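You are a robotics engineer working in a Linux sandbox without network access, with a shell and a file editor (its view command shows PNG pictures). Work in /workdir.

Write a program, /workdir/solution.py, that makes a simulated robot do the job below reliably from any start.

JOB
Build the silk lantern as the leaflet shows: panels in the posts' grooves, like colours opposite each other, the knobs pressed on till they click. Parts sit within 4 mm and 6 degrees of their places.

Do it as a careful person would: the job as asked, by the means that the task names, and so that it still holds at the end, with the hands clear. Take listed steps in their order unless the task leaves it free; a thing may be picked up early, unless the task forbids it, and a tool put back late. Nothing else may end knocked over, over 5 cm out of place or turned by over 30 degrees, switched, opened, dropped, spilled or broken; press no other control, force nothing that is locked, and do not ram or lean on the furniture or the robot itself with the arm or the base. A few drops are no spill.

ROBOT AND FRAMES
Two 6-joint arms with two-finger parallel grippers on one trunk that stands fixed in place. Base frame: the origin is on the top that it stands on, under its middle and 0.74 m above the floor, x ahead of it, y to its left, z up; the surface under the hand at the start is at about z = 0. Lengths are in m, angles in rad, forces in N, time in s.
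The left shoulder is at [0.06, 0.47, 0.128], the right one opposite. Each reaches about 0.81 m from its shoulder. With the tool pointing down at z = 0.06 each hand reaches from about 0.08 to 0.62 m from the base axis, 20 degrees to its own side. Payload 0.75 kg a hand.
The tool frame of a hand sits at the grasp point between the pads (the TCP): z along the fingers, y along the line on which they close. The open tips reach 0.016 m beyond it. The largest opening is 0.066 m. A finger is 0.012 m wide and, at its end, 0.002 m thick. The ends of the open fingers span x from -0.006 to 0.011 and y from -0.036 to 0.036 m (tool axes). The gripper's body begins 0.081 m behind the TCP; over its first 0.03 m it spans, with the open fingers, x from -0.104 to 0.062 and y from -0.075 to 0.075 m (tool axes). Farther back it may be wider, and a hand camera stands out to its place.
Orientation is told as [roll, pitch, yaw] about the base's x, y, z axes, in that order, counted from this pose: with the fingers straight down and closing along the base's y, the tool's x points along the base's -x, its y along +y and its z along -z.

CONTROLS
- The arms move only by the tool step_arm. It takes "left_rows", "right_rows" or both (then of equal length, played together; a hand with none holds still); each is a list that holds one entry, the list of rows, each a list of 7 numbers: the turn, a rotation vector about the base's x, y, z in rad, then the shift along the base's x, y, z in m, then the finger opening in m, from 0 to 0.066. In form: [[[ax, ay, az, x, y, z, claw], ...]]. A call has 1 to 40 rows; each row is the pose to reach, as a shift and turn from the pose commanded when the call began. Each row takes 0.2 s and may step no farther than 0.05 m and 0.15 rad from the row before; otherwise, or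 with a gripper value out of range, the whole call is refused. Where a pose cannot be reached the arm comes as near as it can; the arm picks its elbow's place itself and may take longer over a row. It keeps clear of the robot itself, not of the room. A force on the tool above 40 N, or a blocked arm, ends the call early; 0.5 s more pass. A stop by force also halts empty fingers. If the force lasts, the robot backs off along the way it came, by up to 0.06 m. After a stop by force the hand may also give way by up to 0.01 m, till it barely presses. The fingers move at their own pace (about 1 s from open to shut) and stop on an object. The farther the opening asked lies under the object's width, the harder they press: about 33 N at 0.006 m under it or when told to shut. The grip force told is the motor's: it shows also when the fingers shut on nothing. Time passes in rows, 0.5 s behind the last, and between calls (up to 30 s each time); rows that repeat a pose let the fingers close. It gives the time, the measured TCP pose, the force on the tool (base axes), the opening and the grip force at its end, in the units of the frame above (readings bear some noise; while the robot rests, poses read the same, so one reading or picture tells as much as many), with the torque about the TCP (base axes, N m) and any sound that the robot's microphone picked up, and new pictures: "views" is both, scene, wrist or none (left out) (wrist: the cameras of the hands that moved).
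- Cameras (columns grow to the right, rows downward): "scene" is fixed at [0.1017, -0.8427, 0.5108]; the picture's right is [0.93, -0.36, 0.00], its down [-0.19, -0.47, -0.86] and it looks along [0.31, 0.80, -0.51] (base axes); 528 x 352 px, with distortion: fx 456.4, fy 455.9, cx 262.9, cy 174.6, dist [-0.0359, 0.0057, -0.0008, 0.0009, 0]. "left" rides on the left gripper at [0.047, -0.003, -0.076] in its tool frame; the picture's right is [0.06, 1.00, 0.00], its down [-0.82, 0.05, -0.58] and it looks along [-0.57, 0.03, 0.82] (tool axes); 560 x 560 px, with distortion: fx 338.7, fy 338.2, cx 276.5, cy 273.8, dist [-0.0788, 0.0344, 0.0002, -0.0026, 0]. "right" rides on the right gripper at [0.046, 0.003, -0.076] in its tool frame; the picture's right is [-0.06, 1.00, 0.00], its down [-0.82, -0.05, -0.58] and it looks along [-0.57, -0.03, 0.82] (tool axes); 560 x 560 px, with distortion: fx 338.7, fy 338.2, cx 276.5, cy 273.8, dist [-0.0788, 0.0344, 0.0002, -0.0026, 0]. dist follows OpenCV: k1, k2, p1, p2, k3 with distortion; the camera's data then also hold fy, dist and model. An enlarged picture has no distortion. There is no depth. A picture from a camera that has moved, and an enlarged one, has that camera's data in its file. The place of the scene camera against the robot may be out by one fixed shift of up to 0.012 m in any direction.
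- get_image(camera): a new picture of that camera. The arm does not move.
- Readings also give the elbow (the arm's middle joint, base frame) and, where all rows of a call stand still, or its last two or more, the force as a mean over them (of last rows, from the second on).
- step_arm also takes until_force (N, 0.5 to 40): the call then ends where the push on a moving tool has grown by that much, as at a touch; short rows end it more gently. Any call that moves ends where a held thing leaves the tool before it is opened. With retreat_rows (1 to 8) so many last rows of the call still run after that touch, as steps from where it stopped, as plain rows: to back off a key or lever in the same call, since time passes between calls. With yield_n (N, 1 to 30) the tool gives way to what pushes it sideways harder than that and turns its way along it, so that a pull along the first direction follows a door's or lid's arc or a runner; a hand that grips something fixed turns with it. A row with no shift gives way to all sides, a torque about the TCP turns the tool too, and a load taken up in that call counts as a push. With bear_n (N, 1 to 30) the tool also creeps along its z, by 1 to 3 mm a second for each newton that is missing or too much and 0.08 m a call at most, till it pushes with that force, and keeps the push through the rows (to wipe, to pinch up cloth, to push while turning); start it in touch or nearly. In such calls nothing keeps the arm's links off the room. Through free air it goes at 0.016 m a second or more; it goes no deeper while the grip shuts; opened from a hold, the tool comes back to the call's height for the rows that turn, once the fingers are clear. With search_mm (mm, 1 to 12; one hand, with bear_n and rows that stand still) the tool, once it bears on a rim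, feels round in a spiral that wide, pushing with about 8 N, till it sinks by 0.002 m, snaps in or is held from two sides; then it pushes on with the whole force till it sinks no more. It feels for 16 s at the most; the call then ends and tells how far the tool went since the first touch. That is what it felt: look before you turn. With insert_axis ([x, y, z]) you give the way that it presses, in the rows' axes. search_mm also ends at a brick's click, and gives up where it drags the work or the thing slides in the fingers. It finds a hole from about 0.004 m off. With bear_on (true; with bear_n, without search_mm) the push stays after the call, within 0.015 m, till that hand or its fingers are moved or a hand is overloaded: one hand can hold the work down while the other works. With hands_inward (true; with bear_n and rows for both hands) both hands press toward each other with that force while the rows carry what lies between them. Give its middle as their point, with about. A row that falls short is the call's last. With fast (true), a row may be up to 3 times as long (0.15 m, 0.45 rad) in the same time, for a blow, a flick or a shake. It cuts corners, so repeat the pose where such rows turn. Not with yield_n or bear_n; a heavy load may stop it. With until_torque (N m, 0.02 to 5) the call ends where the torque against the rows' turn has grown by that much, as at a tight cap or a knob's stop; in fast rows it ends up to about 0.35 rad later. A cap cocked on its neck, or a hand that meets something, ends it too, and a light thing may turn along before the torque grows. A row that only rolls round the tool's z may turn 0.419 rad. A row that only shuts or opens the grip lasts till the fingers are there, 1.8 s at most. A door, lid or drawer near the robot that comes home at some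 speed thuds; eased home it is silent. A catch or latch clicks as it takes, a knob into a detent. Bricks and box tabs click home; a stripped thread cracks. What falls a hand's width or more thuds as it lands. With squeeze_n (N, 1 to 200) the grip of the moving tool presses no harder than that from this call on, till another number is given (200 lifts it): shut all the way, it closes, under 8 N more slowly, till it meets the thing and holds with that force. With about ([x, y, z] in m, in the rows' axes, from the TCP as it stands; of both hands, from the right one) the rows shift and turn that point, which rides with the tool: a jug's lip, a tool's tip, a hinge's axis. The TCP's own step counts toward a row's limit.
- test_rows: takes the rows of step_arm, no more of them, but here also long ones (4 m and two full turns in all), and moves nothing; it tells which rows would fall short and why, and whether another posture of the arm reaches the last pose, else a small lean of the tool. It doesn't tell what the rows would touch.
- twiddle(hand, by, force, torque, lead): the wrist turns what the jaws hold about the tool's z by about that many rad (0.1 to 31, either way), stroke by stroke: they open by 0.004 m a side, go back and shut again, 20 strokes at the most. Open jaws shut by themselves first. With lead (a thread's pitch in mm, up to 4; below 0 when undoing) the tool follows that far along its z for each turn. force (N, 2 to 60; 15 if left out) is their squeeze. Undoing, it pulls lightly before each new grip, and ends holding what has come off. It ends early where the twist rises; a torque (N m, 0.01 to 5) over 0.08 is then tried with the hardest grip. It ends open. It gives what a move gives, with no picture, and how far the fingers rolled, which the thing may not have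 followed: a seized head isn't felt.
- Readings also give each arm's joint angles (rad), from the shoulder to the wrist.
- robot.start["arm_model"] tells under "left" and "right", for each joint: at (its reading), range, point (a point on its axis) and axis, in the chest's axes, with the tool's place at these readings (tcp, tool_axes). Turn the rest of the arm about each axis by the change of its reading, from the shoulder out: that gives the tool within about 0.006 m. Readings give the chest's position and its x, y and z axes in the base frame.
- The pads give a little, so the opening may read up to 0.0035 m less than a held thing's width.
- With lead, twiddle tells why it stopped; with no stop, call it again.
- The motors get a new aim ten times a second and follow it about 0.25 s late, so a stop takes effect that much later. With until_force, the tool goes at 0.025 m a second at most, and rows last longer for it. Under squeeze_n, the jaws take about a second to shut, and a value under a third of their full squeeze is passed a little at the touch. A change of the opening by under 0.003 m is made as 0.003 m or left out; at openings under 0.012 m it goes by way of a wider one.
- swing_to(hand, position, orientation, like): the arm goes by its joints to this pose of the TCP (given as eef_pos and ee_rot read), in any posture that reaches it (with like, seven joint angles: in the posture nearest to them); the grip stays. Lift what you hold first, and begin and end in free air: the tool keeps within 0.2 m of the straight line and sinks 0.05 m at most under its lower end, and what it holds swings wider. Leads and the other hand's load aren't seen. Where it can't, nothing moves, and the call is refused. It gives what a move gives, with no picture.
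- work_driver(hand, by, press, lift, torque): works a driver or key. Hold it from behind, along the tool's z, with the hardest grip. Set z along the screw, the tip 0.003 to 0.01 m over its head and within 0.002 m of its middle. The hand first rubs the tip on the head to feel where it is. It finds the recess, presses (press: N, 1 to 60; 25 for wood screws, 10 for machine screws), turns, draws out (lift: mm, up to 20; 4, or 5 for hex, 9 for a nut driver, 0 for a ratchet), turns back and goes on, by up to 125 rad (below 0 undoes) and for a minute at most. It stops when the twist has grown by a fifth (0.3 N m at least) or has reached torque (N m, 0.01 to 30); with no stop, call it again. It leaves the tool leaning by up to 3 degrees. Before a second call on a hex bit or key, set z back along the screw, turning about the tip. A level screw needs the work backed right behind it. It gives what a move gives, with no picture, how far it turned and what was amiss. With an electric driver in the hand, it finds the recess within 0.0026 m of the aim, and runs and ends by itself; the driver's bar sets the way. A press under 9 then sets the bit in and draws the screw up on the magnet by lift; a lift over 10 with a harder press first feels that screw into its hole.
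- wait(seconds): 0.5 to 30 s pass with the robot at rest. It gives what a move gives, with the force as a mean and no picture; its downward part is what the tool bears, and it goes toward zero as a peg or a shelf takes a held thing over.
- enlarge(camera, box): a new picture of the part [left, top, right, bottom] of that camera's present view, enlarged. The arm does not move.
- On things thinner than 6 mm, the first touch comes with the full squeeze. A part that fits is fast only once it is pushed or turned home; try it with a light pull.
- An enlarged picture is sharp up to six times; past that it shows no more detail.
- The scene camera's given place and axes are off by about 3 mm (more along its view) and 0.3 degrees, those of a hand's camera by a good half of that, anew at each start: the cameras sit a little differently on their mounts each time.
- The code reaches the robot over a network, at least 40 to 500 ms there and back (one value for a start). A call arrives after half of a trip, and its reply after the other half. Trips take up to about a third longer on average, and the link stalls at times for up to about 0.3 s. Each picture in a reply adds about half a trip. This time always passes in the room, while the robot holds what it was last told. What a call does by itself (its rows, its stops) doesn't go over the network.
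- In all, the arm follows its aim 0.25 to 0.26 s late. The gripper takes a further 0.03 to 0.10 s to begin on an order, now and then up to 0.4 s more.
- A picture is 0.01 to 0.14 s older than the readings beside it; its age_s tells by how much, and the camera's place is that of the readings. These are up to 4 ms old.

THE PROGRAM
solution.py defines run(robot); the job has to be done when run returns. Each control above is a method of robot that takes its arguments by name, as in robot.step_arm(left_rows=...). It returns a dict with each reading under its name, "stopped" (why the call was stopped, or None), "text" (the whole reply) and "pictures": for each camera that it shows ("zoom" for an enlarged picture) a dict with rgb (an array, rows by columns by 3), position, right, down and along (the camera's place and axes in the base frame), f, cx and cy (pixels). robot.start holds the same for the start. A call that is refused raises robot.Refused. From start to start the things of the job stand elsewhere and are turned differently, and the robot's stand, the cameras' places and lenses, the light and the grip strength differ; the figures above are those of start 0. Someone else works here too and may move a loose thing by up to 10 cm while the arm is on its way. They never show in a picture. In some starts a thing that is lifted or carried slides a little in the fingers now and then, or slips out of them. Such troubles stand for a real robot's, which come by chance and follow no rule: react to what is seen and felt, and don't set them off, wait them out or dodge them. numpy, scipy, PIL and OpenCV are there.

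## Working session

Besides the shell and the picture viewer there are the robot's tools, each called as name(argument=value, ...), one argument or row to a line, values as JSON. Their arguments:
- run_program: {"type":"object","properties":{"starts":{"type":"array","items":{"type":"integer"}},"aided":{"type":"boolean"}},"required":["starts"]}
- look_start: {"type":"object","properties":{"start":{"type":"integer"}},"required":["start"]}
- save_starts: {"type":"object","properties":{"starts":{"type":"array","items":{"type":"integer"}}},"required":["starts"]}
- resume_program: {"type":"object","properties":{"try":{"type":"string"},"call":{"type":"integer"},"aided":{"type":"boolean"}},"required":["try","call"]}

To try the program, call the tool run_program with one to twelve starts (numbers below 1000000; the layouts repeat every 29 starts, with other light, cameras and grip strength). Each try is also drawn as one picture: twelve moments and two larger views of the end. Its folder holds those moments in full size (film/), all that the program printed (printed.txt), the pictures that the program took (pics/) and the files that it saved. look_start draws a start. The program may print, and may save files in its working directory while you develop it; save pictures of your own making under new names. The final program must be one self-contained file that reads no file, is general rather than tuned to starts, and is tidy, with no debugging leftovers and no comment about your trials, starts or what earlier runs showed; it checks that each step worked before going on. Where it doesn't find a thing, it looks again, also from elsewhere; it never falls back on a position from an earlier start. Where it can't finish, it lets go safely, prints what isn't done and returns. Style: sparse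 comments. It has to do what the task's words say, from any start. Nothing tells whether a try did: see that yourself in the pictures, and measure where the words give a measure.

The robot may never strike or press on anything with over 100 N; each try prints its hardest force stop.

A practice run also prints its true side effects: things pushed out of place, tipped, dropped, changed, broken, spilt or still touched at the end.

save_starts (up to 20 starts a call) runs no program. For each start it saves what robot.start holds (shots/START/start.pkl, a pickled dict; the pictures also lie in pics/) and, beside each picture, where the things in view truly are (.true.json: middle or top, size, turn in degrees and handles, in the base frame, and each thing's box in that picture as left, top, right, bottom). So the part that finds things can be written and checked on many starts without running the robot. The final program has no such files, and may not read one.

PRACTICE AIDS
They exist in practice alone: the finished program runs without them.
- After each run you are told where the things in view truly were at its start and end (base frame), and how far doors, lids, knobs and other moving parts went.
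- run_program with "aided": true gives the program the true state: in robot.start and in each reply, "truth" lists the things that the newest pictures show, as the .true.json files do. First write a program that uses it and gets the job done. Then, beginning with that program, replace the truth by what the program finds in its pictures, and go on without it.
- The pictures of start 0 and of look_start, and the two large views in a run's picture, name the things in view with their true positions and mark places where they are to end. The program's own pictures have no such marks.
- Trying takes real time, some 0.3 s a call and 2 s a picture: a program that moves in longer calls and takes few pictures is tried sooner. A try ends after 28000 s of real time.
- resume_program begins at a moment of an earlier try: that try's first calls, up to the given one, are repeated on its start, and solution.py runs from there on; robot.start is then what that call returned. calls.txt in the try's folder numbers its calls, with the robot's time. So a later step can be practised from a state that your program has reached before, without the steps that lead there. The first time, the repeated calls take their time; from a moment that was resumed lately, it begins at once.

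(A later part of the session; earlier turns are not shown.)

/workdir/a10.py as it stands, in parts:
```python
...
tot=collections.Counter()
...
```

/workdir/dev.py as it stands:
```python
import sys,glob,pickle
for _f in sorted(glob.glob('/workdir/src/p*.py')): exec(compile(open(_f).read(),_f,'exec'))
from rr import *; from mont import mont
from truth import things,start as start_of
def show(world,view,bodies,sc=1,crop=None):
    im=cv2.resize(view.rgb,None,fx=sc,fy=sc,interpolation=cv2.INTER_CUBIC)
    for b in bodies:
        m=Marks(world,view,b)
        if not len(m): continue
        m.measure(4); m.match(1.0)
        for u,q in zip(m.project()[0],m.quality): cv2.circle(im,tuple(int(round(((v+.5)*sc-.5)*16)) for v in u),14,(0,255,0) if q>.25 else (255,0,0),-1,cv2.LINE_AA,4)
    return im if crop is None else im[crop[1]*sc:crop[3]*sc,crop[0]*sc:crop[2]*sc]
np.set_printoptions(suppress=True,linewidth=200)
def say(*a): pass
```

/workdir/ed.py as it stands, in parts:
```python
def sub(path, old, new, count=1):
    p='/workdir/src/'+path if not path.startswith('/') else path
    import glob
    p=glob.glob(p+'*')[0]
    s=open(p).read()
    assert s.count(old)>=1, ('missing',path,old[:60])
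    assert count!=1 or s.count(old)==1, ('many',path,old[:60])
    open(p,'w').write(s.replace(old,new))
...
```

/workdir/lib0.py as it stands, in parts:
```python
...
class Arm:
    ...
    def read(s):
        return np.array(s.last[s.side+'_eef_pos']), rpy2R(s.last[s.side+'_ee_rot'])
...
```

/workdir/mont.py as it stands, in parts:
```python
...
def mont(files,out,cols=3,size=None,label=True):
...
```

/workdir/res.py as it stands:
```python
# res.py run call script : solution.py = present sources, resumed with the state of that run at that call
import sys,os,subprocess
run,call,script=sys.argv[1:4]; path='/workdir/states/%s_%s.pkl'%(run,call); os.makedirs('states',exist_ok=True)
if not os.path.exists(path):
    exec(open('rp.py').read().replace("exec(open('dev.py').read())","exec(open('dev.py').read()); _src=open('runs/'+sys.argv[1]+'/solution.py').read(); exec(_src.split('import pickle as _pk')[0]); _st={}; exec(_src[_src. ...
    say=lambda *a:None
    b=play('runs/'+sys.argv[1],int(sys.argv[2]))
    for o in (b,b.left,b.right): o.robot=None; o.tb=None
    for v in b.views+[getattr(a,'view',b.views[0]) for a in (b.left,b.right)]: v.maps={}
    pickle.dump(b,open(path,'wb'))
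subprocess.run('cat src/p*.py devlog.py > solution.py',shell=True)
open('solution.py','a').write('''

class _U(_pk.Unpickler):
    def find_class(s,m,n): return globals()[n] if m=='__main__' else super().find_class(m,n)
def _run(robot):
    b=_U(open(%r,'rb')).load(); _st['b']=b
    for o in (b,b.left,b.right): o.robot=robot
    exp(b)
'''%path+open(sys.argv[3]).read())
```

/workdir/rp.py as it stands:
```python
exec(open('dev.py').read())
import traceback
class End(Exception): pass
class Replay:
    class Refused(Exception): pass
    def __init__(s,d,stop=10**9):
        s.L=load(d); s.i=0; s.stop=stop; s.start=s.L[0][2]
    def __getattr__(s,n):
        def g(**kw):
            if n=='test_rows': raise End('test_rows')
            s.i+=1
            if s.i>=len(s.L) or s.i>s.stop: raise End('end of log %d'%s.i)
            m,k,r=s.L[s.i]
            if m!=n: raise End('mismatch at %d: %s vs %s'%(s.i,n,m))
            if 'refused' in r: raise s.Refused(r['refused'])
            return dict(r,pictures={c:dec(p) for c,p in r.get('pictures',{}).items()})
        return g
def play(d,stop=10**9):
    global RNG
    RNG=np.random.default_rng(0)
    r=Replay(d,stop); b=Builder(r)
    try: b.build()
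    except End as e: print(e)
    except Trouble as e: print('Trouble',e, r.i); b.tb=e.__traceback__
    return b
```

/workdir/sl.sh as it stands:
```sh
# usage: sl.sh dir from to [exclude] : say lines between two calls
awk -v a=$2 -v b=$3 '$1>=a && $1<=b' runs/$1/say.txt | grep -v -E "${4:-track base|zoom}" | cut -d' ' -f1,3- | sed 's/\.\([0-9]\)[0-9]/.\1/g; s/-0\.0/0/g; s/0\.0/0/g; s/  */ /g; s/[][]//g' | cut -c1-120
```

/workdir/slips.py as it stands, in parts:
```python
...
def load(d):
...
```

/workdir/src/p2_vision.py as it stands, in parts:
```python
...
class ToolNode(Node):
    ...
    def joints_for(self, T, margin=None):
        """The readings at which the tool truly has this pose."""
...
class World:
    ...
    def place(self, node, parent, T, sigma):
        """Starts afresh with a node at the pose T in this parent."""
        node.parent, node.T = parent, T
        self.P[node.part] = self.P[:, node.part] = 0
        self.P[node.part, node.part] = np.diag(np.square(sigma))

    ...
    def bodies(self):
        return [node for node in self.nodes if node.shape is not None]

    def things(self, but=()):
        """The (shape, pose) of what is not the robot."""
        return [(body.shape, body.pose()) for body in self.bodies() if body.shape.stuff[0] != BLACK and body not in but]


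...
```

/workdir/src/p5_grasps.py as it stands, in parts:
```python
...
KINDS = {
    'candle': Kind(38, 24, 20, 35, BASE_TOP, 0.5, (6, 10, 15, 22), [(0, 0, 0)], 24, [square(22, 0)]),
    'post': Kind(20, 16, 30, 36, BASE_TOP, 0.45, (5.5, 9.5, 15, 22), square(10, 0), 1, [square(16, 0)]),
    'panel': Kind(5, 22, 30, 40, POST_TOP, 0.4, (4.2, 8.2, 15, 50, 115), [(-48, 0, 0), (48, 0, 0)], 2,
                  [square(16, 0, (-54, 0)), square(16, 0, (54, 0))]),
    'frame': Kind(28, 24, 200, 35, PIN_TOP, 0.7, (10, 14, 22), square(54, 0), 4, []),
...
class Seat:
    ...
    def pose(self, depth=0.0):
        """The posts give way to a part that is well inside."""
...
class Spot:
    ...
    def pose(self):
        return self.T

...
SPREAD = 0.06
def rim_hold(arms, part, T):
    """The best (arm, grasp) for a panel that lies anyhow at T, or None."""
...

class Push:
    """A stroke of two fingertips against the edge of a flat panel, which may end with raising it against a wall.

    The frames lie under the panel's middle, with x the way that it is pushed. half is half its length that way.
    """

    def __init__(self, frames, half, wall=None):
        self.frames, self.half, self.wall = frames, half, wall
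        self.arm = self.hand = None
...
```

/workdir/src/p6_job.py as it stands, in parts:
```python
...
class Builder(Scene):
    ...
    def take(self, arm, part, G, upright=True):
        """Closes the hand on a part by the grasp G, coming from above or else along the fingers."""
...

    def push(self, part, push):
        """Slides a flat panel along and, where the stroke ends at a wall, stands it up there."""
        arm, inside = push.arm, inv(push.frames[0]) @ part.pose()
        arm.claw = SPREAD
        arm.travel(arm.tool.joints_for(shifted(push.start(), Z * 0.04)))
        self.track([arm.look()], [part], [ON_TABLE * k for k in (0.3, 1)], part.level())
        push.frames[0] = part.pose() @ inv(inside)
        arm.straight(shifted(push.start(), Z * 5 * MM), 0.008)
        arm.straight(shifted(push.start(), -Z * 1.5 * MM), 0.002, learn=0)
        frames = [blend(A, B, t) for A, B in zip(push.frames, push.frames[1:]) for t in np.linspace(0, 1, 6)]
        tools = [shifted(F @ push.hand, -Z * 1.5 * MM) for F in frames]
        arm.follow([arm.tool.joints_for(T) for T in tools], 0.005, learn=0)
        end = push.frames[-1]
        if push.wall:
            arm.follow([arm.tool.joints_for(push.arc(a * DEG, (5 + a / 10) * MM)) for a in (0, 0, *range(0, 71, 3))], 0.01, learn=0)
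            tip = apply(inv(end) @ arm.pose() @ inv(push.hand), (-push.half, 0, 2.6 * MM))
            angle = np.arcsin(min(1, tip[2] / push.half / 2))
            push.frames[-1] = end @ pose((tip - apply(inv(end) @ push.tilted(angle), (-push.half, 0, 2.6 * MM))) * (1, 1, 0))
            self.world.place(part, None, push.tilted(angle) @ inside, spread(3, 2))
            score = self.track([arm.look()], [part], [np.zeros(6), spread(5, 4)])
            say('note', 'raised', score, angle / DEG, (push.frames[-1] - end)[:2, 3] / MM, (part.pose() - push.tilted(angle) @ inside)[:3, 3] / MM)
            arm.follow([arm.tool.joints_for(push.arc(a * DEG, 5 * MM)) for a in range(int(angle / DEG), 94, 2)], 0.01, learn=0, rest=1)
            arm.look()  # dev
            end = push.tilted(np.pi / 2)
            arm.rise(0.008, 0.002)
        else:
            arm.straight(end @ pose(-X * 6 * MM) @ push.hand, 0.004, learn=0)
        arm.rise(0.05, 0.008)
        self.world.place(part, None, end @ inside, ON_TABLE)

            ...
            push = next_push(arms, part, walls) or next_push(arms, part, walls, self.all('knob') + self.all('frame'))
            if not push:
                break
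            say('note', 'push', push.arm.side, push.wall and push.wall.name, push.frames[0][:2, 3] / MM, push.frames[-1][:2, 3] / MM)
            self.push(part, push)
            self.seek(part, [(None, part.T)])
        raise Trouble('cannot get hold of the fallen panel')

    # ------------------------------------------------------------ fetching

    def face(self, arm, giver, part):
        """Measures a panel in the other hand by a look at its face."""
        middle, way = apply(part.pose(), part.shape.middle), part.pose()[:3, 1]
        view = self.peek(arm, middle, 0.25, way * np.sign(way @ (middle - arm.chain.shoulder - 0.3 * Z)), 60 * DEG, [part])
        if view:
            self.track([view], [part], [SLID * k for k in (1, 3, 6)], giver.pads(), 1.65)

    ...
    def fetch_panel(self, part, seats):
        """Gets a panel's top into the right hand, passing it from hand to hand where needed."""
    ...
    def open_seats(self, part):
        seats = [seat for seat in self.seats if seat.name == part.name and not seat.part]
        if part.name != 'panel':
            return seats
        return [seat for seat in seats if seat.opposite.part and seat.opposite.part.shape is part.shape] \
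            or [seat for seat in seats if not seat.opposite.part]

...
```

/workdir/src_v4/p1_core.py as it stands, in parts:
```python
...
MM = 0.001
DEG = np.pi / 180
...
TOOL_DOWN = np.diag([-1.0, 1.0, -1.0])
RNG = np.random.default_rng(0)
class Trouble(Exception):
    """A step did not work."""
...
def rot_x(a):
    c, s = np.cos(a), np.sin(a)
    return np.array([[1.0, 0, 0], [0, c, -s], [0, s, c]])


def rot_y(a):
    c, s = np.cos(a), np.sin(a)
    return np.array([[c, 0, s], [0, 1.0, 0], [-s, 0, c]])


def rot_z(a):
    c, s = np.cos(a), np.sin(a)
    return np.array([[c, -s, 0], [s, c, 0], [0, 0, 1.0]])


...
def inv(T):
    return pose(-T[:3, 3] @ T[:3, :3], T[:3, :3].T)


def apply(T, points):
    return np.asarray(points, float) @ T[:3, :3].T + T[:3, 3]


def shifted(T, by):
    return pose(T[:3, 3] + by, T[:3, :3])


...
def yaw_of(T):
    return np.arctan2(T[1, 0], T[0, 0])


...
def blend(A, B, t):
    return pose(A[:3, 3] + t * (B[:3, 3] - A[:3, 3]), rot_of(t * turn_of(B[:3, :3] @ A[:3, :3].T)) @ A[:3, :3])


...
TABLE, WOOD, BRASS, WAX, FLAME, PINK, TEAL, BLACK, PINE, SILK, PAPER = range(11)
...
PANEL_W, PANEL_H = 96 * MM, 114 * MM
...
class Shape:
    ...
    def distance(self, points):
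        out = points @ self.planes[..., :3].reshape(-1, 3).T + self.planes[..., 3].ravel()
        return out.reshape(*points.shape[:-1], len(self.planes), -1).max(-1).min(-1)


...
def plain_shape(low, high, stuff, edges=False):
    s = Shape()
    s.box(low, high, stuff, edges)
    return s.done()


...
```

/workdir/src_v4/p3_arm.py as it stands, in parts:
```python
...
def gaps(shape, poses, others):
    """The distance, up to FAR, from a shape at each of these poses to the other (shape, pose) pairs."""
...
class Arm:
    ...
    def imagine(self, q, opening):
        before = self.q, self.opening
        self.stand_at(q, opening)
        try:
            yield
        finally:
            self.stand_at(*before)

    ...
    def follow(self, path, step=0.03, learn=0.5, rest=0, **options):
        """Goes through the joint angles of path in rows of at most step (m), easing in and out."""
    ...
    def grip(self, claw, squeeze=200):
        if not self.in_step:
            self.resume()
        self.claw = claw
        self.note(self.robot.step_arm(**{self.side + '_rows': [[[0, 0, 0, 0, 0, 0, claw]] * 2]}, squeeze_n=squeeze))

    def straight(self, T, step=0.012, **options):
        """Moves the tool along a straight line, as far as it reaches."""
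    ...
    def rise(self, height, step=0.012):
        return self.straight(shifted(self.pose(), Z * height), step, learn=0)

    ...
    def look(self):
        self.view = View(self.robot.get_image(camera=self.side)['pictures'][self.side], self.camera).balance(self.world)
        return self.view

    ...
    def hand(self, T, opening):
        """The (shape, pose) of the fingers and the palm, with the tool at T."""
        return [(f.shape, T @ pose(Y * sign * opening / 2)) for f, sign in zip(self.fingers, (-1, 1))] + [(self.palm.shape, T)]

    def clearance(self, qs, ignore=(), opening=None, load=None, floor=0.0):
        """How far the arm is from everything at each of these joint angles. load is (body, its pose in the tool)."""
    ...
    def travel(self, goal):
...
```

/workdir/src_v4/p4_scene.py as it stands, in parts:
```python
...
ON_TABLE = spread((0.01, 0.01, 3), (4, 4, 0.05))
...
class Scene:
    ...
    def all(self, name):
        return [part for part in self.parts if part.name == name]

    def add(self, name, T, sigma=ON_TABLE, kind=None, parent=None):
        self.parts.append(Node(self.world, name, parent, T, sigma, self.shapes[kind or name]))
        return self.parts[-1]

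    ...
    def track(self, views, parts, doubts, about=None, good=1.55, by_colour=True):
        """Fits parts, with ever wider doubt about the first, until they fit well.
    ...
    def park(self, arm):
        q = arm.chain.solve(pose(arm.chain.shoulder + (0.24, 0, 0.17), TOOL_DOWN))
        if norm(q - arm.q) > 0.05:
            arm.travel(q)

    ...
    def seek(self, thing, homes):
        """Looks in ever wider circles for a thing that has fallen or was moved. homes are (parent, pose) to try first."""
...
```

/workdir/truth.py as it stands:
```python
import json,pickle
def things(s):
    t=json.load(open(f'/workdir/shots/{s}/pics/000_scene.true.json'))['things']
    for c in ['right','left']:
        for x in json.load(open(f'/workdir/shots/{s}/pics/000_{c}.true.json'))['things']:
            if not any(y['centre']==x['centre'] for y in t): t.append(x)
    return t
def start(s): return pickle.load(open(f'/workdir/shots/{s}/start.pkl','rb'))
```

View /workdir/v/a.png

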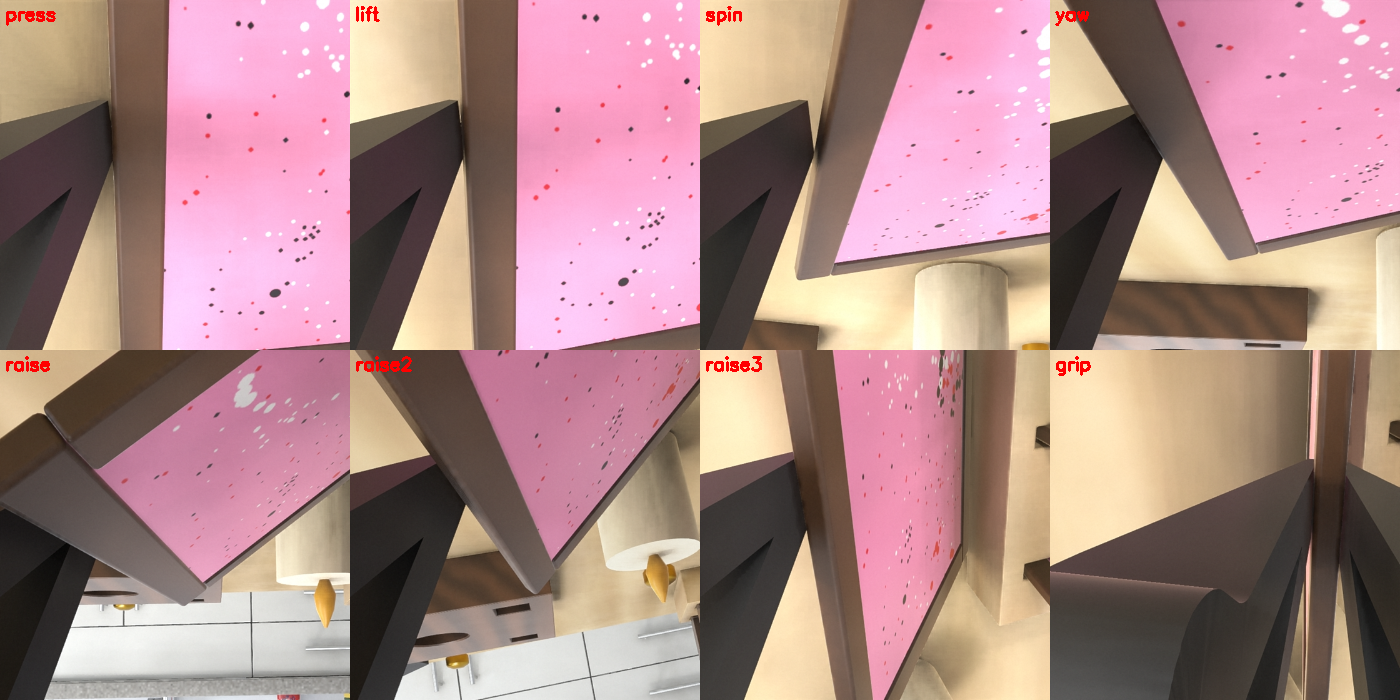

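```bash
cd /workdir && cat ed.py a10.py a11.py && python - <<'E'
from ed import *
s=open('src/p5_grasps.py').read()
i=s.index('class Push:')
s=s[:i]+'''def sides(level):
    """For a flat panel: each frame under its middle with x across an edge, and half its length along that x."""
    return [(level @ pose(R=rot_z(k * np.pi / 2)), (PANEL_W, PANEL_H)[k % 2] / 2) for k in range(4)]


def works(arm, tools, opening, part):
    """The strain of a row of tool poses at the table; infinite if the hand would meet anything but the part."""
    strain = 0
    for T in tools:
        strain = max(strain, arm.strain(T))
        if strain > 3:
            return np.inf
    qs = np.array([arm.tool.joints_for(T) for T in tools])
    smooth = np.abs(np.diff(qs, axis=0)).max() < 1.3
    return strain if smooth and arm.clearance(qs, [part], opening, floor=-0.02).min() > 2 * MM else np.inf


class Scoop:
    """Takes up a flat panel whose far edge has a backstop: a stand, or else a pad of the other hand.

    A pad lifts the near edge by friction, rolls until one of its corners is underneath, and slides in.
    """

    OPEN = 0.032
    # the panel's rise, the hand's lean against it, its roll and yaw (deg); preload and overlap (mm)
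    STEPS = np.array([(0, 18, 0, -6, 1, 0), (18, 24, 0, -6, 1, 0), (18, 24, 30, -19, 1, 0), (18, 24, 30, 0, 1, 0),
                      (26, 52, 22, 0, 0.85, 0), (30, 80, 0, 0, 0, 14)])

    def __init__(self, arm, frame, half, side, way):
        self.arm, self.frame, self.half, self.side, self.way = arm, frame, half, side, way
        self.helper, self.stop, self.gap = None, None, 0

    def tilted(self, rise):
        return self.frame @ pose(X * (self.half + self.gap), rot_y(rise * DEG)) @ pose(-X * self.half)

    def tool(self, rise=0, lean=18, roll=0, yaw=-6, preload=0, overlap=0):
        square_on = rot_z(self.side * np.pi / 2) @ TOOL_DOWN
        R = rot_z(self.way * yaw * DEG) @ rot_y(-lean * DEG) @ rot_x(self.way * roll * DEG) @ square_on
        corner = np.array([2.5 - 5 * self.side * self.way, self.side * self.OPEN / 2 / MM, 16 - overlap]) * MM
        push = preload * (0.02 if self.helper else 0.014)
        return self.tilted(rise) @ pose((push - self.half, 0, 0.6 * MM) - R @ corner, R)

    def start(self):
        return shifted(self.tool(), -self.frame[:3, 0] * (self.gap + 7 * MM))

    def tools(self, count=1):
        """The tool's poses from the first press on, count to a step."""
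        steps = [self.STEPS[0]] + [step for a, b in zip(self.STEPS, self.STEPS[1:]) for step in np.linspace(a, b, count + 1)[1:]]
        return [self.tool(*step) for step in steps]


def wall_gap(frame, half, walls):
    """How far a flat panel is from a wall that lies squarely ahead of it, or None."""
    ahead = np.arange(-4, 16) * MM
    points = np.array([apply(frame, np.outer(half + ahead, X) + (0, y, 3 * MM)) for y in (-0.02, 0.02)])
    for wall in walls:
        inside = wall.shape.distance(apply(inv(wall.pose()), points)) < 0
        if inside[:, -1].all() and np.ptp(inside.argmax(1)) <= 5:
            return ahead[inside.argmax(1)].mean()
    return None


def best_scoop(arms, part, level, walls):
    """The best way to scoop up a panel that lies flat at this level pose, or None."""
    options = []
    for (frame, half), (arm, other) in itertools.product(sides(level), (arms, arms[::-1])):
        gap, stops = wall_gap(frame, half, walls), [(0.5, None)]
        if gap is None:
            stops = [Scoop(other, frame @ pose(X * 3 * MM, rot_z(np.pi)), half, side, 0).tool(lean=52, yaw=0) for side in (-1, 1)]
            stops = [(works(other, [T @ pose(-Z * 0.03), shifted(T, Z * 0.03), T], Scoop.OPEN, part), shifted(T, Z * MM)) for T in stops]
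        cost, stop = min(stops, key=lambda pair: pair[0])
        for side, way in itertools.product((-1, 1), repeat=2) if cost < np.inf else ():
            scoop = Scoop(arm, frame, half, side, way)
            scoop.helper, scoop.stop, scoop.gap = (other, stop, 3 * MM) if gap is None else (None, None, gap)
            tools = [shifted(scoop.start(), Z * 0.04), scoop.start(), *scoop.tools()]
            with other.imagine(other.q if stop is None else other.tool.joints_for(stop), Scoop.OPEN):
                options.append((cost + works(arm, tools + [shifted(tools[-1], Z * 0.06)], Scoop.OPEN, part) + 0.3 * RNG.random(), scoop))
    cost, scoop = min(options, key=lambda option: option[0], default=(np.inf, None))
    return scoop if cost < np.inf else None


class Push:
    """A stroke of two fingertips against an edge of a flat panel, which passes through the given frames."""

    def __init__(self, frames, half):
        self.frames, self.half = frames, half
        self.arm = self.hand = None

    def between(self, count):
        return [blend(A, B, t) for A, B in zip(self.frames, self.frames[1:]) for t in np.linspace(0, 1, count)]

    def start(self):
        return self.frames[0] @ pose(-X * 8 * MM) @ self.hand

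    def assign(self, arms, part, others):
        """Chooses the hand. False if there is none, or if the panel would meet any of the others."""
        x, y = self.half / MM, (PANEL_W + PANEL_H) / 2 / MM - self.half / MM
        room = gaps(plain_shape((-x, -y, 0), (x, y, 5), WOOD), np.array(self.between(7)), others)
        if room.min() < min(room[0] - MM, 3 * MM):
            return False
        options = []
        for arm, yaw, lean in itertools.product(arms, (0, np.pi), (13, 0)):
            R = rot_y(-lean * DEG) @ rot_z(yaw) @ TOOL_DOWN
            self.hand = pose((-self.half, 0, 10 * MM * np.sin(lean * DEG)) - R @ (2.5 - 5 * np.cos(yaw), 0, 16) * MM, R)
            tools = [shifted(self.start(), Z * 0.04), self.start(), *(F @ self.hand for F in self.between(4))]
            options.append((works(arm, tools, SPREAD, part) + 0.1 * yaw, arm, self.hand))
        cost, self.arm, self.hand = min(options, key=lambda option: option[0])
        return cost < np.inf


def strokes(frame, half, walls):
    """The (cost, frames, wall) of pushes along a frame's x: by some lengths, or until the panel lies flush with a wall."""
    for far in (0.025, 0.05, 0.08, 0.12, 0.17):
        yield 0.08 + far, [frame, frame @ pose(X * far)], None
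    for wall, side in itertools.product(walls, range(4)):
        depth, width = np.roll(wall.shape.cloud[:, :2].max(0), side)
        W = wall.pose() @ pose(R=rot_z(side * np.pi / 2)) @ pose(-X * depth)
        skew = yaw_of(inv(W) @ frame)
        corner = np.array([half, -np.sign(skew) * ((PANEL_W + PANEL_H) / 2 - half), 0])
        x, y, _ = apply(inv(W) @ frame, corner)
        far, y = -x / np.cos(skew), y - x * np.tan(skew)
        if abs(skew) < 50 * DEG and -4 * MM < far < 0.2 and abs(y - corner[1]) < width - 0.025 and (abs(y) < width - 6 * MM or abs(skew) < 0.1):
            yield 0.12 + far, [frame] + [W @ pose(Y * y, rot_z(skew * share)) @ pose(-corner) for share in (1, 0.5, 0)], wall


def next_push(arms, part, level, walls, light=()):
    """The first of up to three pushes that bring a flat panel to where it can be scooped up, or None."""
    queue, seen = [], set()

    def branch(level, cost, path):
        for k, (frame, half) in enumerate(sides(level)):
            if len(path) < 3 and not (path and half == path[-1].half):
                queue.extend((cost + more, k, wall, path + [Push(frames, half)]) for more, frames, wall in strokes(frame, half, walls))
        queue.sort(key=lambda item: -item[0])

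    branch(level, 0, [])
    while queue and len(seen) < 120:
        cost, k, wall, path = queue.pop()
        end = path[-1].frames[-1] @ pose(R=rot_z(-k * np.pi / 2))
        key = (*np.rint(end[:2, 3] / 0.02), round(yaw_of(end) / 0.2), wall)
        if key not in seen and path[-1].assign(arms, part, part.world.things(but=[part, wall, *light])):
            if best_scoop(arms, part, end, walls):
                return path[0]
            seen.add(key)
            branch(end, cost, path)
    return None
'''
open('src/p5_grasps.py','w').write(s)
s=open('src/p6_job.py').read()
i=s.index('    def push(self, part, push):'); j=s.index('    # ------------------------------------------------------------ fetching')
s=s[:i]+'''    def touch_down(self, arm, T):
        """Lowers the fingertips on the table near the pose T. Gives the shift from there to a light touch."""
        arm.straight(shifted(T, Z * 6 * MM), 0.008)
        arm.straight(shifted(T, -Z * 3.5 * MM), 0.002, learn=0)
        say('touch', arm.side, (arm.pose() - T)[:3, 3] / MM, arm.reply[arm.side + '_ft_force'])
        return Z * ((arm.pose() - T)[2, 3] - 0.8 * MM)

    def hover(self, arm, part, T, opening):
        """Takes a hand above the pose T and measures a flat panel from there. Gives how that moved it."""
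        before, arm.claw = part.pose(), opening
        arm.travel(arm.tool.joints_for(shifted(T, Z * 0.04)))
        self.track([arm.look()], [part], [ON_TABLE * k for k in (0.3, 1)], part.level())
        return flat_pose(part.pose()) @ inv(flat_pose(before))

    def push(self, part, push):
        arm = push.arm
        push.frames[0] = self.hover(arm, part, push.start(), SPREAD) @ push.frames[0]
        floor = self.touch_down(arm, push.start())
        arm.follow([arm.tool.joints_for(shifted(F @ push.hand, floor)) for F in push.between(6)], 0.005, learn=0)
        arm.straight(push.frames[-1] @ pose(-X * 6 * MM) @ push.hand, 0.004, learn=0)
        arm.rise(0.05, 0.008)
        self.world.place(part, None, push.frames[-1] @ inv(push.frames[0]) @ part.pose(), ON_TABLE)

    def scoop(self, part, scoop):
        arm, helper = scoop.arm, scoop.helper
        if helper:
            moved = self.hover(helper, part, scoop.stop, Scoop.OPEN)
            scoop.frame, stop = moved @ scoop.frame, moved @ scoop.stop
            helper.straight(shifted(stop, self.touch_down(helper, stop) - Z * MM), 0.002, learn=0)
        scoop.frame = self.hover(arm, part, scoop.start(), Scoop.OPEN) @ scoop.frame
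        inside = inv(scoop.frame) @ part.pose()
        scoop.frame = shifted(scoop.frame, self.touch_down(arm, scoop.start()))
        tools = [blend(scoop.start(), scoop.tools()[0], t) for t in (0.2, 0.6)] + scoop.tools(6)
        arm.follow([arm.tool.joints_for(T) for T in tools], 0.004, learn=0)
        arm.look()  # dev
        arm.grip(0.0, KINDS['panel'].squeeze)
        say('note', 'scooped', arm.opening / MM)
        if 1.5 * MM < arm.opening < 9 * MM:
            self.world.place(part, None, scoop.tilted(39) @ inside, np.zeros(6))
            self.hold(arm, part, inv(part.pose()) @ arm.pose())
        else:
            arm.grip(Scoop.OPEN)
        if helper:
            helper.straight(helper.pose() @ pose(-Z * 0.03), 0.008)
            helper.rise(0.04)
        arm.straight(shifted(arm.pose(), Z * 0.07 - scoop.frame[:3, 0] * 0.008), 0.006)

    def rescue(self, part):
        """Gets a fallen panel into either hand."""
        arms = self.left, self.right
        walls = [body for body in self.world.bodies() if body is self.base or body.shape.stuff[0] == PINE]
        for _ in range(8):
            for arm in arms:
                self.park(arm)
            hold, level = rim_hold(arms, part, part.pose()), flat_pose(part.pose())
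            if hold:
                arm, G = hold
                say('note', 'rim', arm.side, G[:3, 3] / MM, G[:3, 2])
                self.take(arm, part, G, False)
                arm.rise(max(0.06, 0.04 - apply(part.pose(), part.shape.cloud)[:, 2].min()), 0.006)
                return
            scoop = best_scoop(arms, part, level, walls)
            if scoop:
                say('note', 'scoop', scoop.arm.side, bool(scoop.helper), scoop.frame[:2, 3] / MM, scoop.frame[:2, 0], scoop.side, scoop.way)
                self.scoop(part, scoop)
                if scoop.arm.held:
                    return self.park(scoop.helper) if scoop.helper else None
            else:
                push = next_push(arms, part, level, walls) or next_push(arms, part, level, walls, self.all('knob') + self.all('frame'))
                if not push:
                    break
                say('note', 'push', push.arm.side, push.frames[0][:2, 3] / MM, push.frames[-1][:2, 3] / MM)
                self.push(part, push)
            self.seek(part, [(None, part.T)])
        raise Trouble('cannot get hold of the fallen panel')

'''+s[j:]
open('src/p6_job.py','w').write(s)
sub('p5','def sides(level):','''def flat_pose(T):
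    """The level frame on the table under the middle of a panel that lies at T."""
    return pose(apply(T, Z * PANEL_H / 2) * (1, 1, 0), rot_z(yaw_of(T)))


def sides(level):''')
E
python - <<'E'
exec(open('dev.py').read())
for side in (-1,1):
  for way in (-1,1):
    s=Scoop(None,pose(),0.048,side,way)
    for st in Scoop.STEPS[[0,2,3,5]]:
        T=inv(s.tilted(st[0]))@s.tool(*st[:4],0,st[5])
        print(side,way,st[:4],[((apply(T,np.array((x,y*16,16))*MM)+X*0.048)/MM).round(1).tolist() for y in (-1,1) for x in (-2.5,7.5)])
E
```

```text
def sub(path, old, new, count=1):
    p='/workdir/src/'+path if not path.startswith('/') else path
    import glob
    p=glob.glob(p+'*')[0]
    s=open(p).read()
    assert s.count(old)>=1, ('missing',path,old[:60])
    assert count!=1 or s.count(old)==1, ('many',path,old[:60])
    open(p,'w').write(s.replace(old,new))
def between(path,a,b,new):
    import glob
    p=glob.glob('/workdir/src/'+path+'*')[0]; s=open(p).read(); i=s.index(a); j=s.index(b,i) if b else len(s); open(p,'w').write(s[:i]+new+s[j:])
# offline: random flat panels; which have a plan to a wall
exec(open('t2.py').read())
import collections
tot=collections.Counter()
for s in map(int,sys.argv[1:]):
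    class R: start=start_of(s)
    S=Builder(R); w=S.world; B=truth_world(w,s); del w.keep_out['unseen']; w.keep_out['back']=leaflet_shape(),pose((.57,-.19,0))
    for a in (S.left,S.right): a.stand_at(a.chain.solve(pose(a.chain.shoulder+(.24,0,.17),TOOL_DOWN)),.06)
    for n,b in B.items(): b.name=n.rstrip('0123456789')
    S.parts=list(B.values()); base=S.base=S.all('base')[0]; seats=S.seats=lantern_seats(base); out=[]
    for seat in seats[:5]:
        p=[b for b in B.values() if b.name==seat.name and b not in [x.part for x in seats]][0]; seat.part=p; p.T=seat.pose()
    for b in S.all("panel"): b.shape=S.shapes[b.shape.stuff[-1]]
    walls=[b for b in w.bodies() if b.name in ('base','rack','holder') or b.shape.stuff[0]==PINE]
    for p in sorted(S.all('panel'),key=lambda p:norm(p.T[:3,3]-S.right.chain.shoulder)):
        others=w.things(but=[p]); t1=time.time()
        while True:
            c=RNG.uniform((.15,-.3,0),(.45,.18,0)); T=pose(c,rot_z(RNG.uniform(0,7)))@LYING['panel']
            if gaps(p.shape,T[None],others)[0]>.002: break
        p.parent,p.T=None,T; tag='(%.2f %.2f)'%tuple(c[:2]); arms=(S.left,S.right)
        for n in range(5):
            P=next_push(arms,p,walls); 
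            if not P: P=next_push(arms,p,walls,S.all('knob')+S.all('frame')); tag+='~'
            if not P: tag+='XX'; break
            tag+=P.arm.side[0]
            if P.wall: tag+=' '+P.wall.name; break
            p.T=P.frames[-1]@inv(P.frames[0])@p.T
        tot['XX' if 'XX' in tag else '~' if '~' in tag else 'ok']+=1
        out.append(tag+' %.0fs'%(time.time()-t1)); seat=S.open_seats(p)[0]; seat.part=p; p.T=seat.pose()
    print(s,' | '.join(out),flush=True)
print(tot)
src=open('a10.py').read()
pre,post=src.split("for s in map(int")
exec(pre)
why=collections.Counter(); ims=[]
_a=Push.assign
def assign(self,arms,part,light):
    r=_a(self,arms,part,light); k='last-'+self.wall.name if self.wall else 'leg'
    if r: why[k+' ok']+=1
    elif self.hand is None: why[k+' path']+=1
    else:
        best=np.inf; blk=['?']
        for arm,yaw in itertools.product(arms,(0,np.pi)):
            R = rot_y(-15 * DEG) @ rot_z(yaw) @ TOOL_DOWN
            self.hand = pose((-self.half, 0, 2.6 * MM) - R @ (2.5 - 5 * np.cos(yaw), 0, 16) * MM, R)
            tools=[shifted(self.start(), Z * 0.04), self.start(),self.frames[-1]@self.hand]+[self.arc(a*DEG) for a in (30,60,92) if self.wall]
            st=max(map(arm.strain,tools))
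            if st<best:
                best=st; O=[(b.name,b.shape,b.pose()) for b in part.world.bodies() if b is not part and not b.within(arm.tool) and b not in arm.links]+[(n,*v) for n,v in part.world.keep_out.items()]
                g,n,i=min((gaps(sh,P,[(a,b)]).min()-e,n,i) for n,a,b in O for i,((sh,P),e) in enumerate(zip(arm.hand(np.array(tools),SPREAD),(0,0,.006))))
                blk=[n+'FFP'[i] if g<.002 else 'other']
        why[k+(' reach' if best>=3 else ' '+blk[0])]+=1
    return r
Push.assign=assign
_n=next_push
def next_push(arms,p,walls,light=()):
    why.clear(); r=_n(arms,p,walls,light)
    if light and not r:
        print('   ',(apply(p.T,p.shape.middle)[:2]).round(2),dict(why))
        im=np.full((330,250,3),255,np.uint8)
        for b in p.world.bodies():
            if b.shape.stuff[0]!=BLACK:
                h=cv2.convexHull((apply(b.pose(),b.shape.cloud)[:,:2]*(400,-400)+(0,110)).astype(np.int32)); cv2.polylines(im,[h],True,(255,0,0) if b is p else (0,0,0))
        ims.append(im)
    return r
exec("for s in map(int"+post)
mont(ims[:12],'v/a.png',6)
-1 -1 [ 0. 18.  0. -6.] [[0.0, 0.0, 0.6], [-1.0, 9.9, 0.6], [30.3, 3.2, 10.5], [29.2, 13.1, 10.5]]
-1 -1 [ 18.  24.  30. -19.] [[0.0, 0.0, 0.6], [-0.9, 8.9, -4.0], [27.6, 9.5, 13.6], [26.7, 18.4, 9.0]]
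-1 -1 [18. 24. 30.  0.] [[0.0, 0.0, 0.6], [2.0, 8.7, -4.0], [29.2, 0.0, 13.6], [31.3, 8.7, 9.0]]
-1 -1 [30. 80.  0.  0.] [[13.8, 0.0, -1.8], [13.8, 10.0, -1.8], [19.3, 0.0, 29.7], [19.3, 10.0, 29.7]]
-1 1 [ 0. 18.  0. -6.] [[-1.0, -9.9, 0.6], [0.0, 0.0, 0.6], [29.2, -13.1, 10.5], [30.3, -3.2, 10.5]]
-1 1 [ 18.  24.  30. -19.] [[-0.9, -8.9, -4.0], [0.0, 0.0, 0.6], [26.7, -18.4, 9.0], [27.6, -9.5, 13.6]]
-1 1 [18. 24. 30.  0.] [[2.0, -8.7, -4.0], [0.0, 0.0, 0.6], [31.3, -8.7, 9.0], [29.2, 0.0, 13.6]]
-1 1 [30. 80.  0.  0.] [[13.8, -10.0, -1.8], [13.8, 0.0, -1.8], [19.3, -10.0, 29.7], [19.3, 0.0, 29.7]]
1 -1 [ 0. 18.  0. -6.] [[29.2, 13.1, 10.5], [30.3, 3.2, 10.5], [-1.0, 9.9, 0.6], [0.0, 0.0, 0.6]]
1 -1 [ 18.  24.  30. -19.] [[26.7, 18.4, 9.0], [27.6, 9.5, 13.6], [-0.9, 8.9, -4.0], [0.0, 0.0, 0.6]]
1 -1 [18. 24. 30.  0.] [[31.3, 8.7, 9.0], [29.2, -0.0, 13.6], [2.0, 8.7, -4.0], [0.0, 0.0, 0.6]]
1 -1 [30. 80.  0.  0.] [[19.3, 10.0, 29.7], [19.3, -0.0, 29.7], [13.8, 10.0, -1.8], [13.8, 0.0, -1.8]]
1 1 [ 0. 18.  0. -6.] [[30.3, -3.2, 10.5], [29.2, -13.1, 10.5], [0.0, 0.0, 0.6], [-1.0, -9.9, 0.6]]
1 1 [ 18.  24.  30. -19.] [[27.6, -9.5, 13.6], [26.7, -18.4, 9.0], [0.0, 0.0, 0.6], [-0.9, -8.9, -4.0]]
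1 1 [18. 24. 30.  0.] [[29.2, -0.0, 13.6], [31.3, -8.7, 9.0], [0.0, 0.0, 0.6], [2.0, -8.7, -4.0]]
1 1 [30. 80.  0.  0.] [[19.3, -0.0, 29.7], [19.3, -10.0, 29.7], [13.8, 0.0, -1.8], [13.8, -10.0, -1.8]]
```

```bash
cd /workdir && python - <<'E'
s=open('a10.py').read()
i=s.index("        for n in range(5):"); j=s.index("        tot['XX'")
s=s[:i]+"""        for n in range(5):
            level=flat_pose(p.T); sc=best_scoop(arms,p,level,walls)
            if sc: tag+=' '+sc.arm.side[0].upper()+('h' if sc.helper else 'w'); break
            P=next_push(arms,p,level,walls)
            if not P: P=next_push(arms,p,level,walls,S.all('knob')+S.all('frame')); tag+='~'
            if not P: tag+='XX'; fail(p); break
            tag+=P.arm.side[0]
            p.T=P.frames[-1]@inv(P.frames[0])@p.T
"""+s[j:]
s=s.replace("tot=collections.Counter()","""tot=collections.Counter(); ims=[]
def fail(p):
    im=np.full((330,250,3),255,np.uint8)
    for b in p.world.bodies():
        if b.shape.stuff[0]!=BLACK:
            h=cv2.convexHull((apply(b.pose(),b.shape.cloud)[:,:2]*(400,-400)+(0,110)).astype(np.int32)); cv2.polylines(im,[h],True,(255,0,0) if b is p else (0,0,0))
    ims.append(im)""")+"if ims: mont(ims[:12],'v/a.png',6)\n"
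open('a10.py','w').write(s)
E
cat > ex2.py <<'E'
def exp(b):
    part=[p for p in b.all('panel') if not p.parent][0]; b.setbacks=1
    plan=b.fetch_panel(part,b.open_seats(part)); say('note','GOT'); b.right.look()
E
OMP_NUM_THREADS=1 python res.py 033_start65 79 ex2.py; OMP_NUM_THREADS=1 timeout 500 python a10.py 0 1 2 3 5 6
```

```text
end of log 80
0 (0.31 0.15)~XX 2s | (0.16 -0.24)rr Rw 4s | (0.20 0.16)~XX 27s | (0.16 -0.21)rr Rw 3s
1 (0.16 0.17)lll Lh 11s | (0.33 0.15)~XX 7s | (0.16 0.18)~l~l Rh 32s | (0.16 -0.12)~XX 2s
2 (0.16 -0.28)~XX 1s | (0.16 -0.10)~XX 4s | (0.19 -0.06)~XX 12s | (0.32 0.06)l Lw 2s
3 (0.16 -0.09)r Lh 1s | (0.35 0.10)~XX 2s | (0.25 -0.13)rr Rw 8s | (0.20 -0.11)r Lh 1s
5 (0.31 -0.01)~XX 1s | (0.31 0.02)~XX 1s | (0.26 0.17)~XX 8s | (0.20 -0.11)r Rw 0s
6 (0.44 -0.24)~r~r~r Rw 10s | (0.44 0.17)~XX 1s | (0.15 -0.26)~XX 3s | (0.27 -0.29)r Rw 1s
Counter({'XX': 13, 'ok': 9, '~': 2})
```

resume_program(
  try="033_start65",
  call=79,
)

```text
start 65: the program ran to its end; ended at 430 s after 52 calls; force stops 0; side effects: lantern panel0 is still touched; picture: runs/043_start65/film.png
truly, at the start (base frame, m): lantern base middle [0.249, -0.291, 0.015], turned 82.0 degrees; battery candle middle [0.391, -0.129, 0.033], turned 103.0 degrees; grooved post middle [0.444, -0.38, 0.088], turned -91.0 degrees; grooved post middle [0.443, -0.44, 0.088], turned -1.0 degrees; grooved post middle [0.503, -0.441, 0.088], turned -91.0 degrees; grooved post middle [0.504, -0.381, 0.088], turned 179.0 degrees; pink silk panel middle [0.482, 0.071, 0.065], turned -5.0 degrees; teal silk panel middle [0.478, 0.03, 0.065], turned -5.0 degrees; pink silk panel middle [0.47, -0.066, 0.065], turned -5.0 degrees; teal silk panel middle [0.474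, -0.016, 0.065], turned -5.0 degrees; lantern frame middle [0.155, -0.06, 0.006], turned -122.0 degrees; brass knob middle [0.448, -0.303, 0.013], turned -1.0 degrees; brass knob middle [0.403, -0.288, 0.013], turned -35.0 degrees; poppy stem middle [0.5, 0.357, 0.075], turned -90.0 degrees; stepped block middle [0.365, 0.55, 0.027], turned -90.0 degrees; small yellow petal cup middle [0.48, 0.45, 0.014], turned -65.0 degrees
truly, at the end (base frame, m): lantern base middle [0.249, -0.291, 0.015], turned 82.0 degrees; battery candle middle [0.391, -0.129, 0.033], turned 103.0 degrees; grooved post middle [0.444, -0.38, 0.088], turned -91.0 degrees; grooved post middle [0.443, -0.44, 0.088], turned -1.0 degrees; grooved post middle [0.503, -0.441, 0.088], turned -91.0 degrees; grooved post middle [0.504, -0.381, 0.088], turned 179.0 degrees; pink silk panel middle [0.381, 0.022, 0.093], turned -5.0 degrees; teal silk panel middle [0.493, 0.028, 0.065], turned -5.0 degrees; pink silk panel middle [0.484, -0.07, 0.065], turned -5.0 degrees; teal silk panel middle [0.489, -0.017, 0.065], turned -5.0 degrees; lantern frame middle [0.155, -0.06, 0.006], turned -122.0 degrees; brass knob middle [0.203, -0.478, 0.013], turned -84.0 degrees; brass knob middle [0.468, -0.243, 0.013], turned -51.0 degrees; brass knob middle [0.448, -0.303, 0.013], turned -1.0 degrees; brass knob middle [0.403, -0.288, 0.013], turned -35.0 degrees; panel holder middle [0.491, 0.002, 0.014], turned -95.0 degrees
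xp(b)
    ~~~^^^
  File "solution.py", line 2743, in exp
    plan=b.fetch_panel(part,b.open_seats(part)); say('note','GOT'); b.right.look()
  File "solution.py", line 2530, in fetch_panel
    options = list(plans(right, part, seats))
  File "solution.py", line 1857, in plans
    seats = [(seat, seat.pose()) for seat in seats]
                    ~~~~~~~~~^^
  File "solution.py", line 1776, in pose
    tops = apply(inv(T), [apply(seat.part.pose(), Z * height) for seat in self.posts])[:, :2]
                                ^^^^^^^^^^^^^^
AttributeError: 'NoneType' object has no attribute 'pose'
```

```bash
cd /workdir && d=$(ls runs | tail -1); ./sl.sh $d 0 200 'track|guess|zoom'
```

```text
1 note push right 322.0 50.3 337.5 69.8
5 touch right -1.4 0.5 2.0 -2.3 -5.7 11.2
15 note found panel 1.7 337.5 70.3 5.7 89.8
19 note found panel 1.6 337.5 69.8 4.5 89.6
20 note push left 337.5 69.8 365.8 25.6
24 touch left -0.1 0 1.4 -6.0 5.7 16.6
35 note found panel 1.7 365.3 28.5 5.8 89.9
39 note found panel 1.7 365.6 27.5 4.4 89.5
40 note scoop left False 365.6 27.5 1.0 0 -1 -1
44 touch left -0.3 1.0 0.9 -3.5 6.6 11.6
51 note scooped 4.0
52 Traceback (most recent call last):
52 cpu 19.2 296
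```

View /workdir/v/a.png

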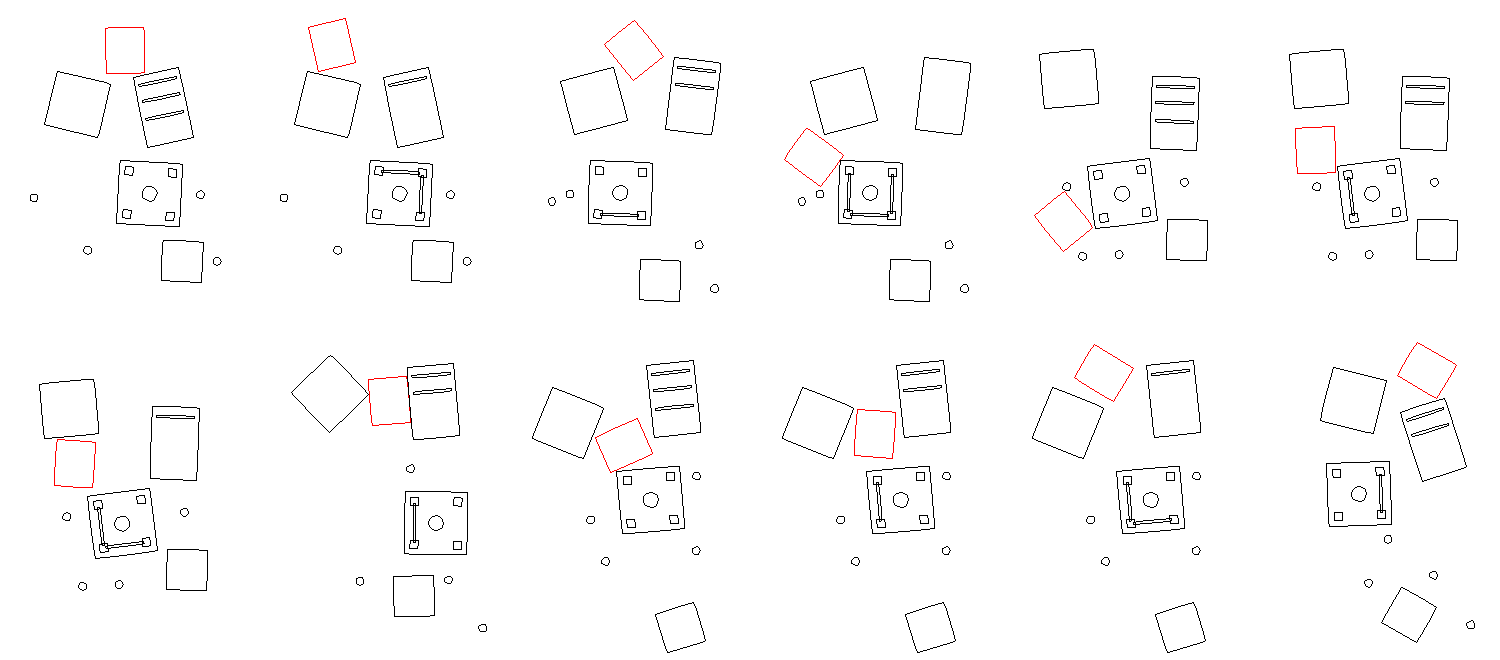

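```bash
cd /workdir && cat t2.py | head -40; python - <<'E'
from truth import things
import numpy as np, collections
P=collections.defaultdict(list)
import json,glob
for s in range(29):
    seen={}
    for f in glob.glob('shots/%d/pics/*.true.json'%s):
        d=json.load(open(f)); d=d if isinstance(d,list) else d.get('things',d)
        for t in d: seen[(t['name'],tuple(np.round(t.get('middle',t.get('top')),3)))]=t
    for (n,m),t in seen.items(): P[n].append(m)
for n,v in P.items():
    v=np.array(v); print(n,len(v),v[:,0].min(),v[:,0].max(),'|',v[:,1].min(),v[:,1].max())
E
```

```text
exec(open('dev.py').read())
import time
def truth_world(w,s):
    B={}
    for k,t in enumerate(things(s)):
        n=t['name'].split()[-1]; sh={'base':base_shape,'candle':candle_shape,'post':post_shape,'frame':frame_shape,'knob':knob_shape,'panel':lambda:panel_shape(PINK if 'pink' in t['name'] else TEAL)}.get(n)
        if sh: B[n+str(k)]=Node(w,n+str(k),None,pose((*t['centre'][:2],t['foot_top_z'][0]),rot_z(t['yaw']*DEG)),spread((.01,.01,.4),(.4,.4,.05)) if n not in('post','panel') else spread((1.5 if n=='panel' else .3,.3,.4),(2 if n=='panel' else .4,2 if n=='panel' else .4,.1)),sh())
    ps=[b for n,b in B.items() if 'post' in n]; Node(w,'holder',None,pose((*np.mean([b.T[:2,3] for b in ps],0),0),ps[0].T[:3,:3]),shape=plain_shape((-50,-50,0),(50,50,28),PINE))
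    ps=[b for n,b in B.items() if 'panel' in n]; Node(w,'rack',None,pose((*np.mean([b.T[:2,3] for b in ps],0),0),ps[0].T[:3,:3]),shape=plain_shape((-58,-90,0),(58,90,28),PINE))
    return B
def replay(L,arms):
    for n,kw,r in L[1:]:
        if 'right_eef_pos' in r:
            for a in arms.values(): a.note(r)
        if n=='get_image': yield arms[kw['camera']],View(r['pictures'][kw['camera']],arms[kw['camera']].camera).balance(arms['right'].world)Traceback (most recent call last):
  File "<stdin>", line 9, in <module>
    return _wrapfunc(a, 'round', decimals=decimals, out=out)
    return _wrapit(obj, method, *args, **kwds)
    result = getattr(arr, method)(*args, **kwds)
TypeError: unsupported operand type(s) for *: 'NoneType' and 'float'
```

```bash
cd /workdir && cat slips.py | head -30; OMP_NUM_THREADS=1 timeout 550 python slips.py 02 2>&1 | tail -40
```

```text
# lists every slip-out in all logs, with the call's rows
import sys,glob,pickle,re,numpy as np
def load(d):
    out=[]
    with open(d+'/log.pkl','rb') as f:
        while True:
            try: x=pickle.load(f)
            except Exception: break
            if isinstance(x,list): out+=x
            else: out.append(x)
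    return out
for d in sorted(sum((glob.glob('runs/%s*'%a) for a in sys.argv[1:]),[])):
    try: L=load(d)
    except Exception: continue
    for i,(n,kw,r) in enumerate(L):
        s=r.get('stopped')
        if s and 'force' not in s[:60]:
            side='left' if 'left_rows' in kw else 'right'
            rows=np.array(kw.get(side+'_rows',[[[0]*7]])[0])
            print(d[5:],i,'t%.0f'%r['clock'],s[:110],len(rows),np.round(rows[-1],3),'open %.1f'%(L[i-1][2].get(side+'_opening',0)*1000),L[i-1][2].get(side+'_grip_force'))
025_start6 175 t361 stopped in row 1 (right hand): the held thing left the tool; the commanded pose is now the measured one 16 [-0.006  0.03   0.562 -0.12   0.347  0.019  0.   ] open 19.6 0.9
026_start3 420 t757 stopped in row 22 (left hand): the held thing left the tool; the commanded pose is now the measured one 22 [-1.153  0.304 -0.571 -0.022 -0.059  0.008  0.   ] open 3.5 24.7
029_start62 415 t805 stopped in row 8 (left hand): the held thing left the tool; the commanded pose is now the measured one 26 [ 0.307  1.246  1.322 -0.08  -0.046 -0.027  0.   ] open 3.4 33.2
029_start66 491 t872 stopped in row 6 (right hand): the held thing left the tool; the commanded pose is now the measured one 6 [ 0.031 -0.009  0.003  0.001  0.005  0.046  0.   ] open 27.2 33.0
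029_start70 482 t890 stopped in row 7 (right hand): the held thing left the tool; the commanded pose is now the measured one 11 [ 0.011 -0.023  0.727 -0.035 -0.034  0.12   0.   ] open 3.5 27.9
```

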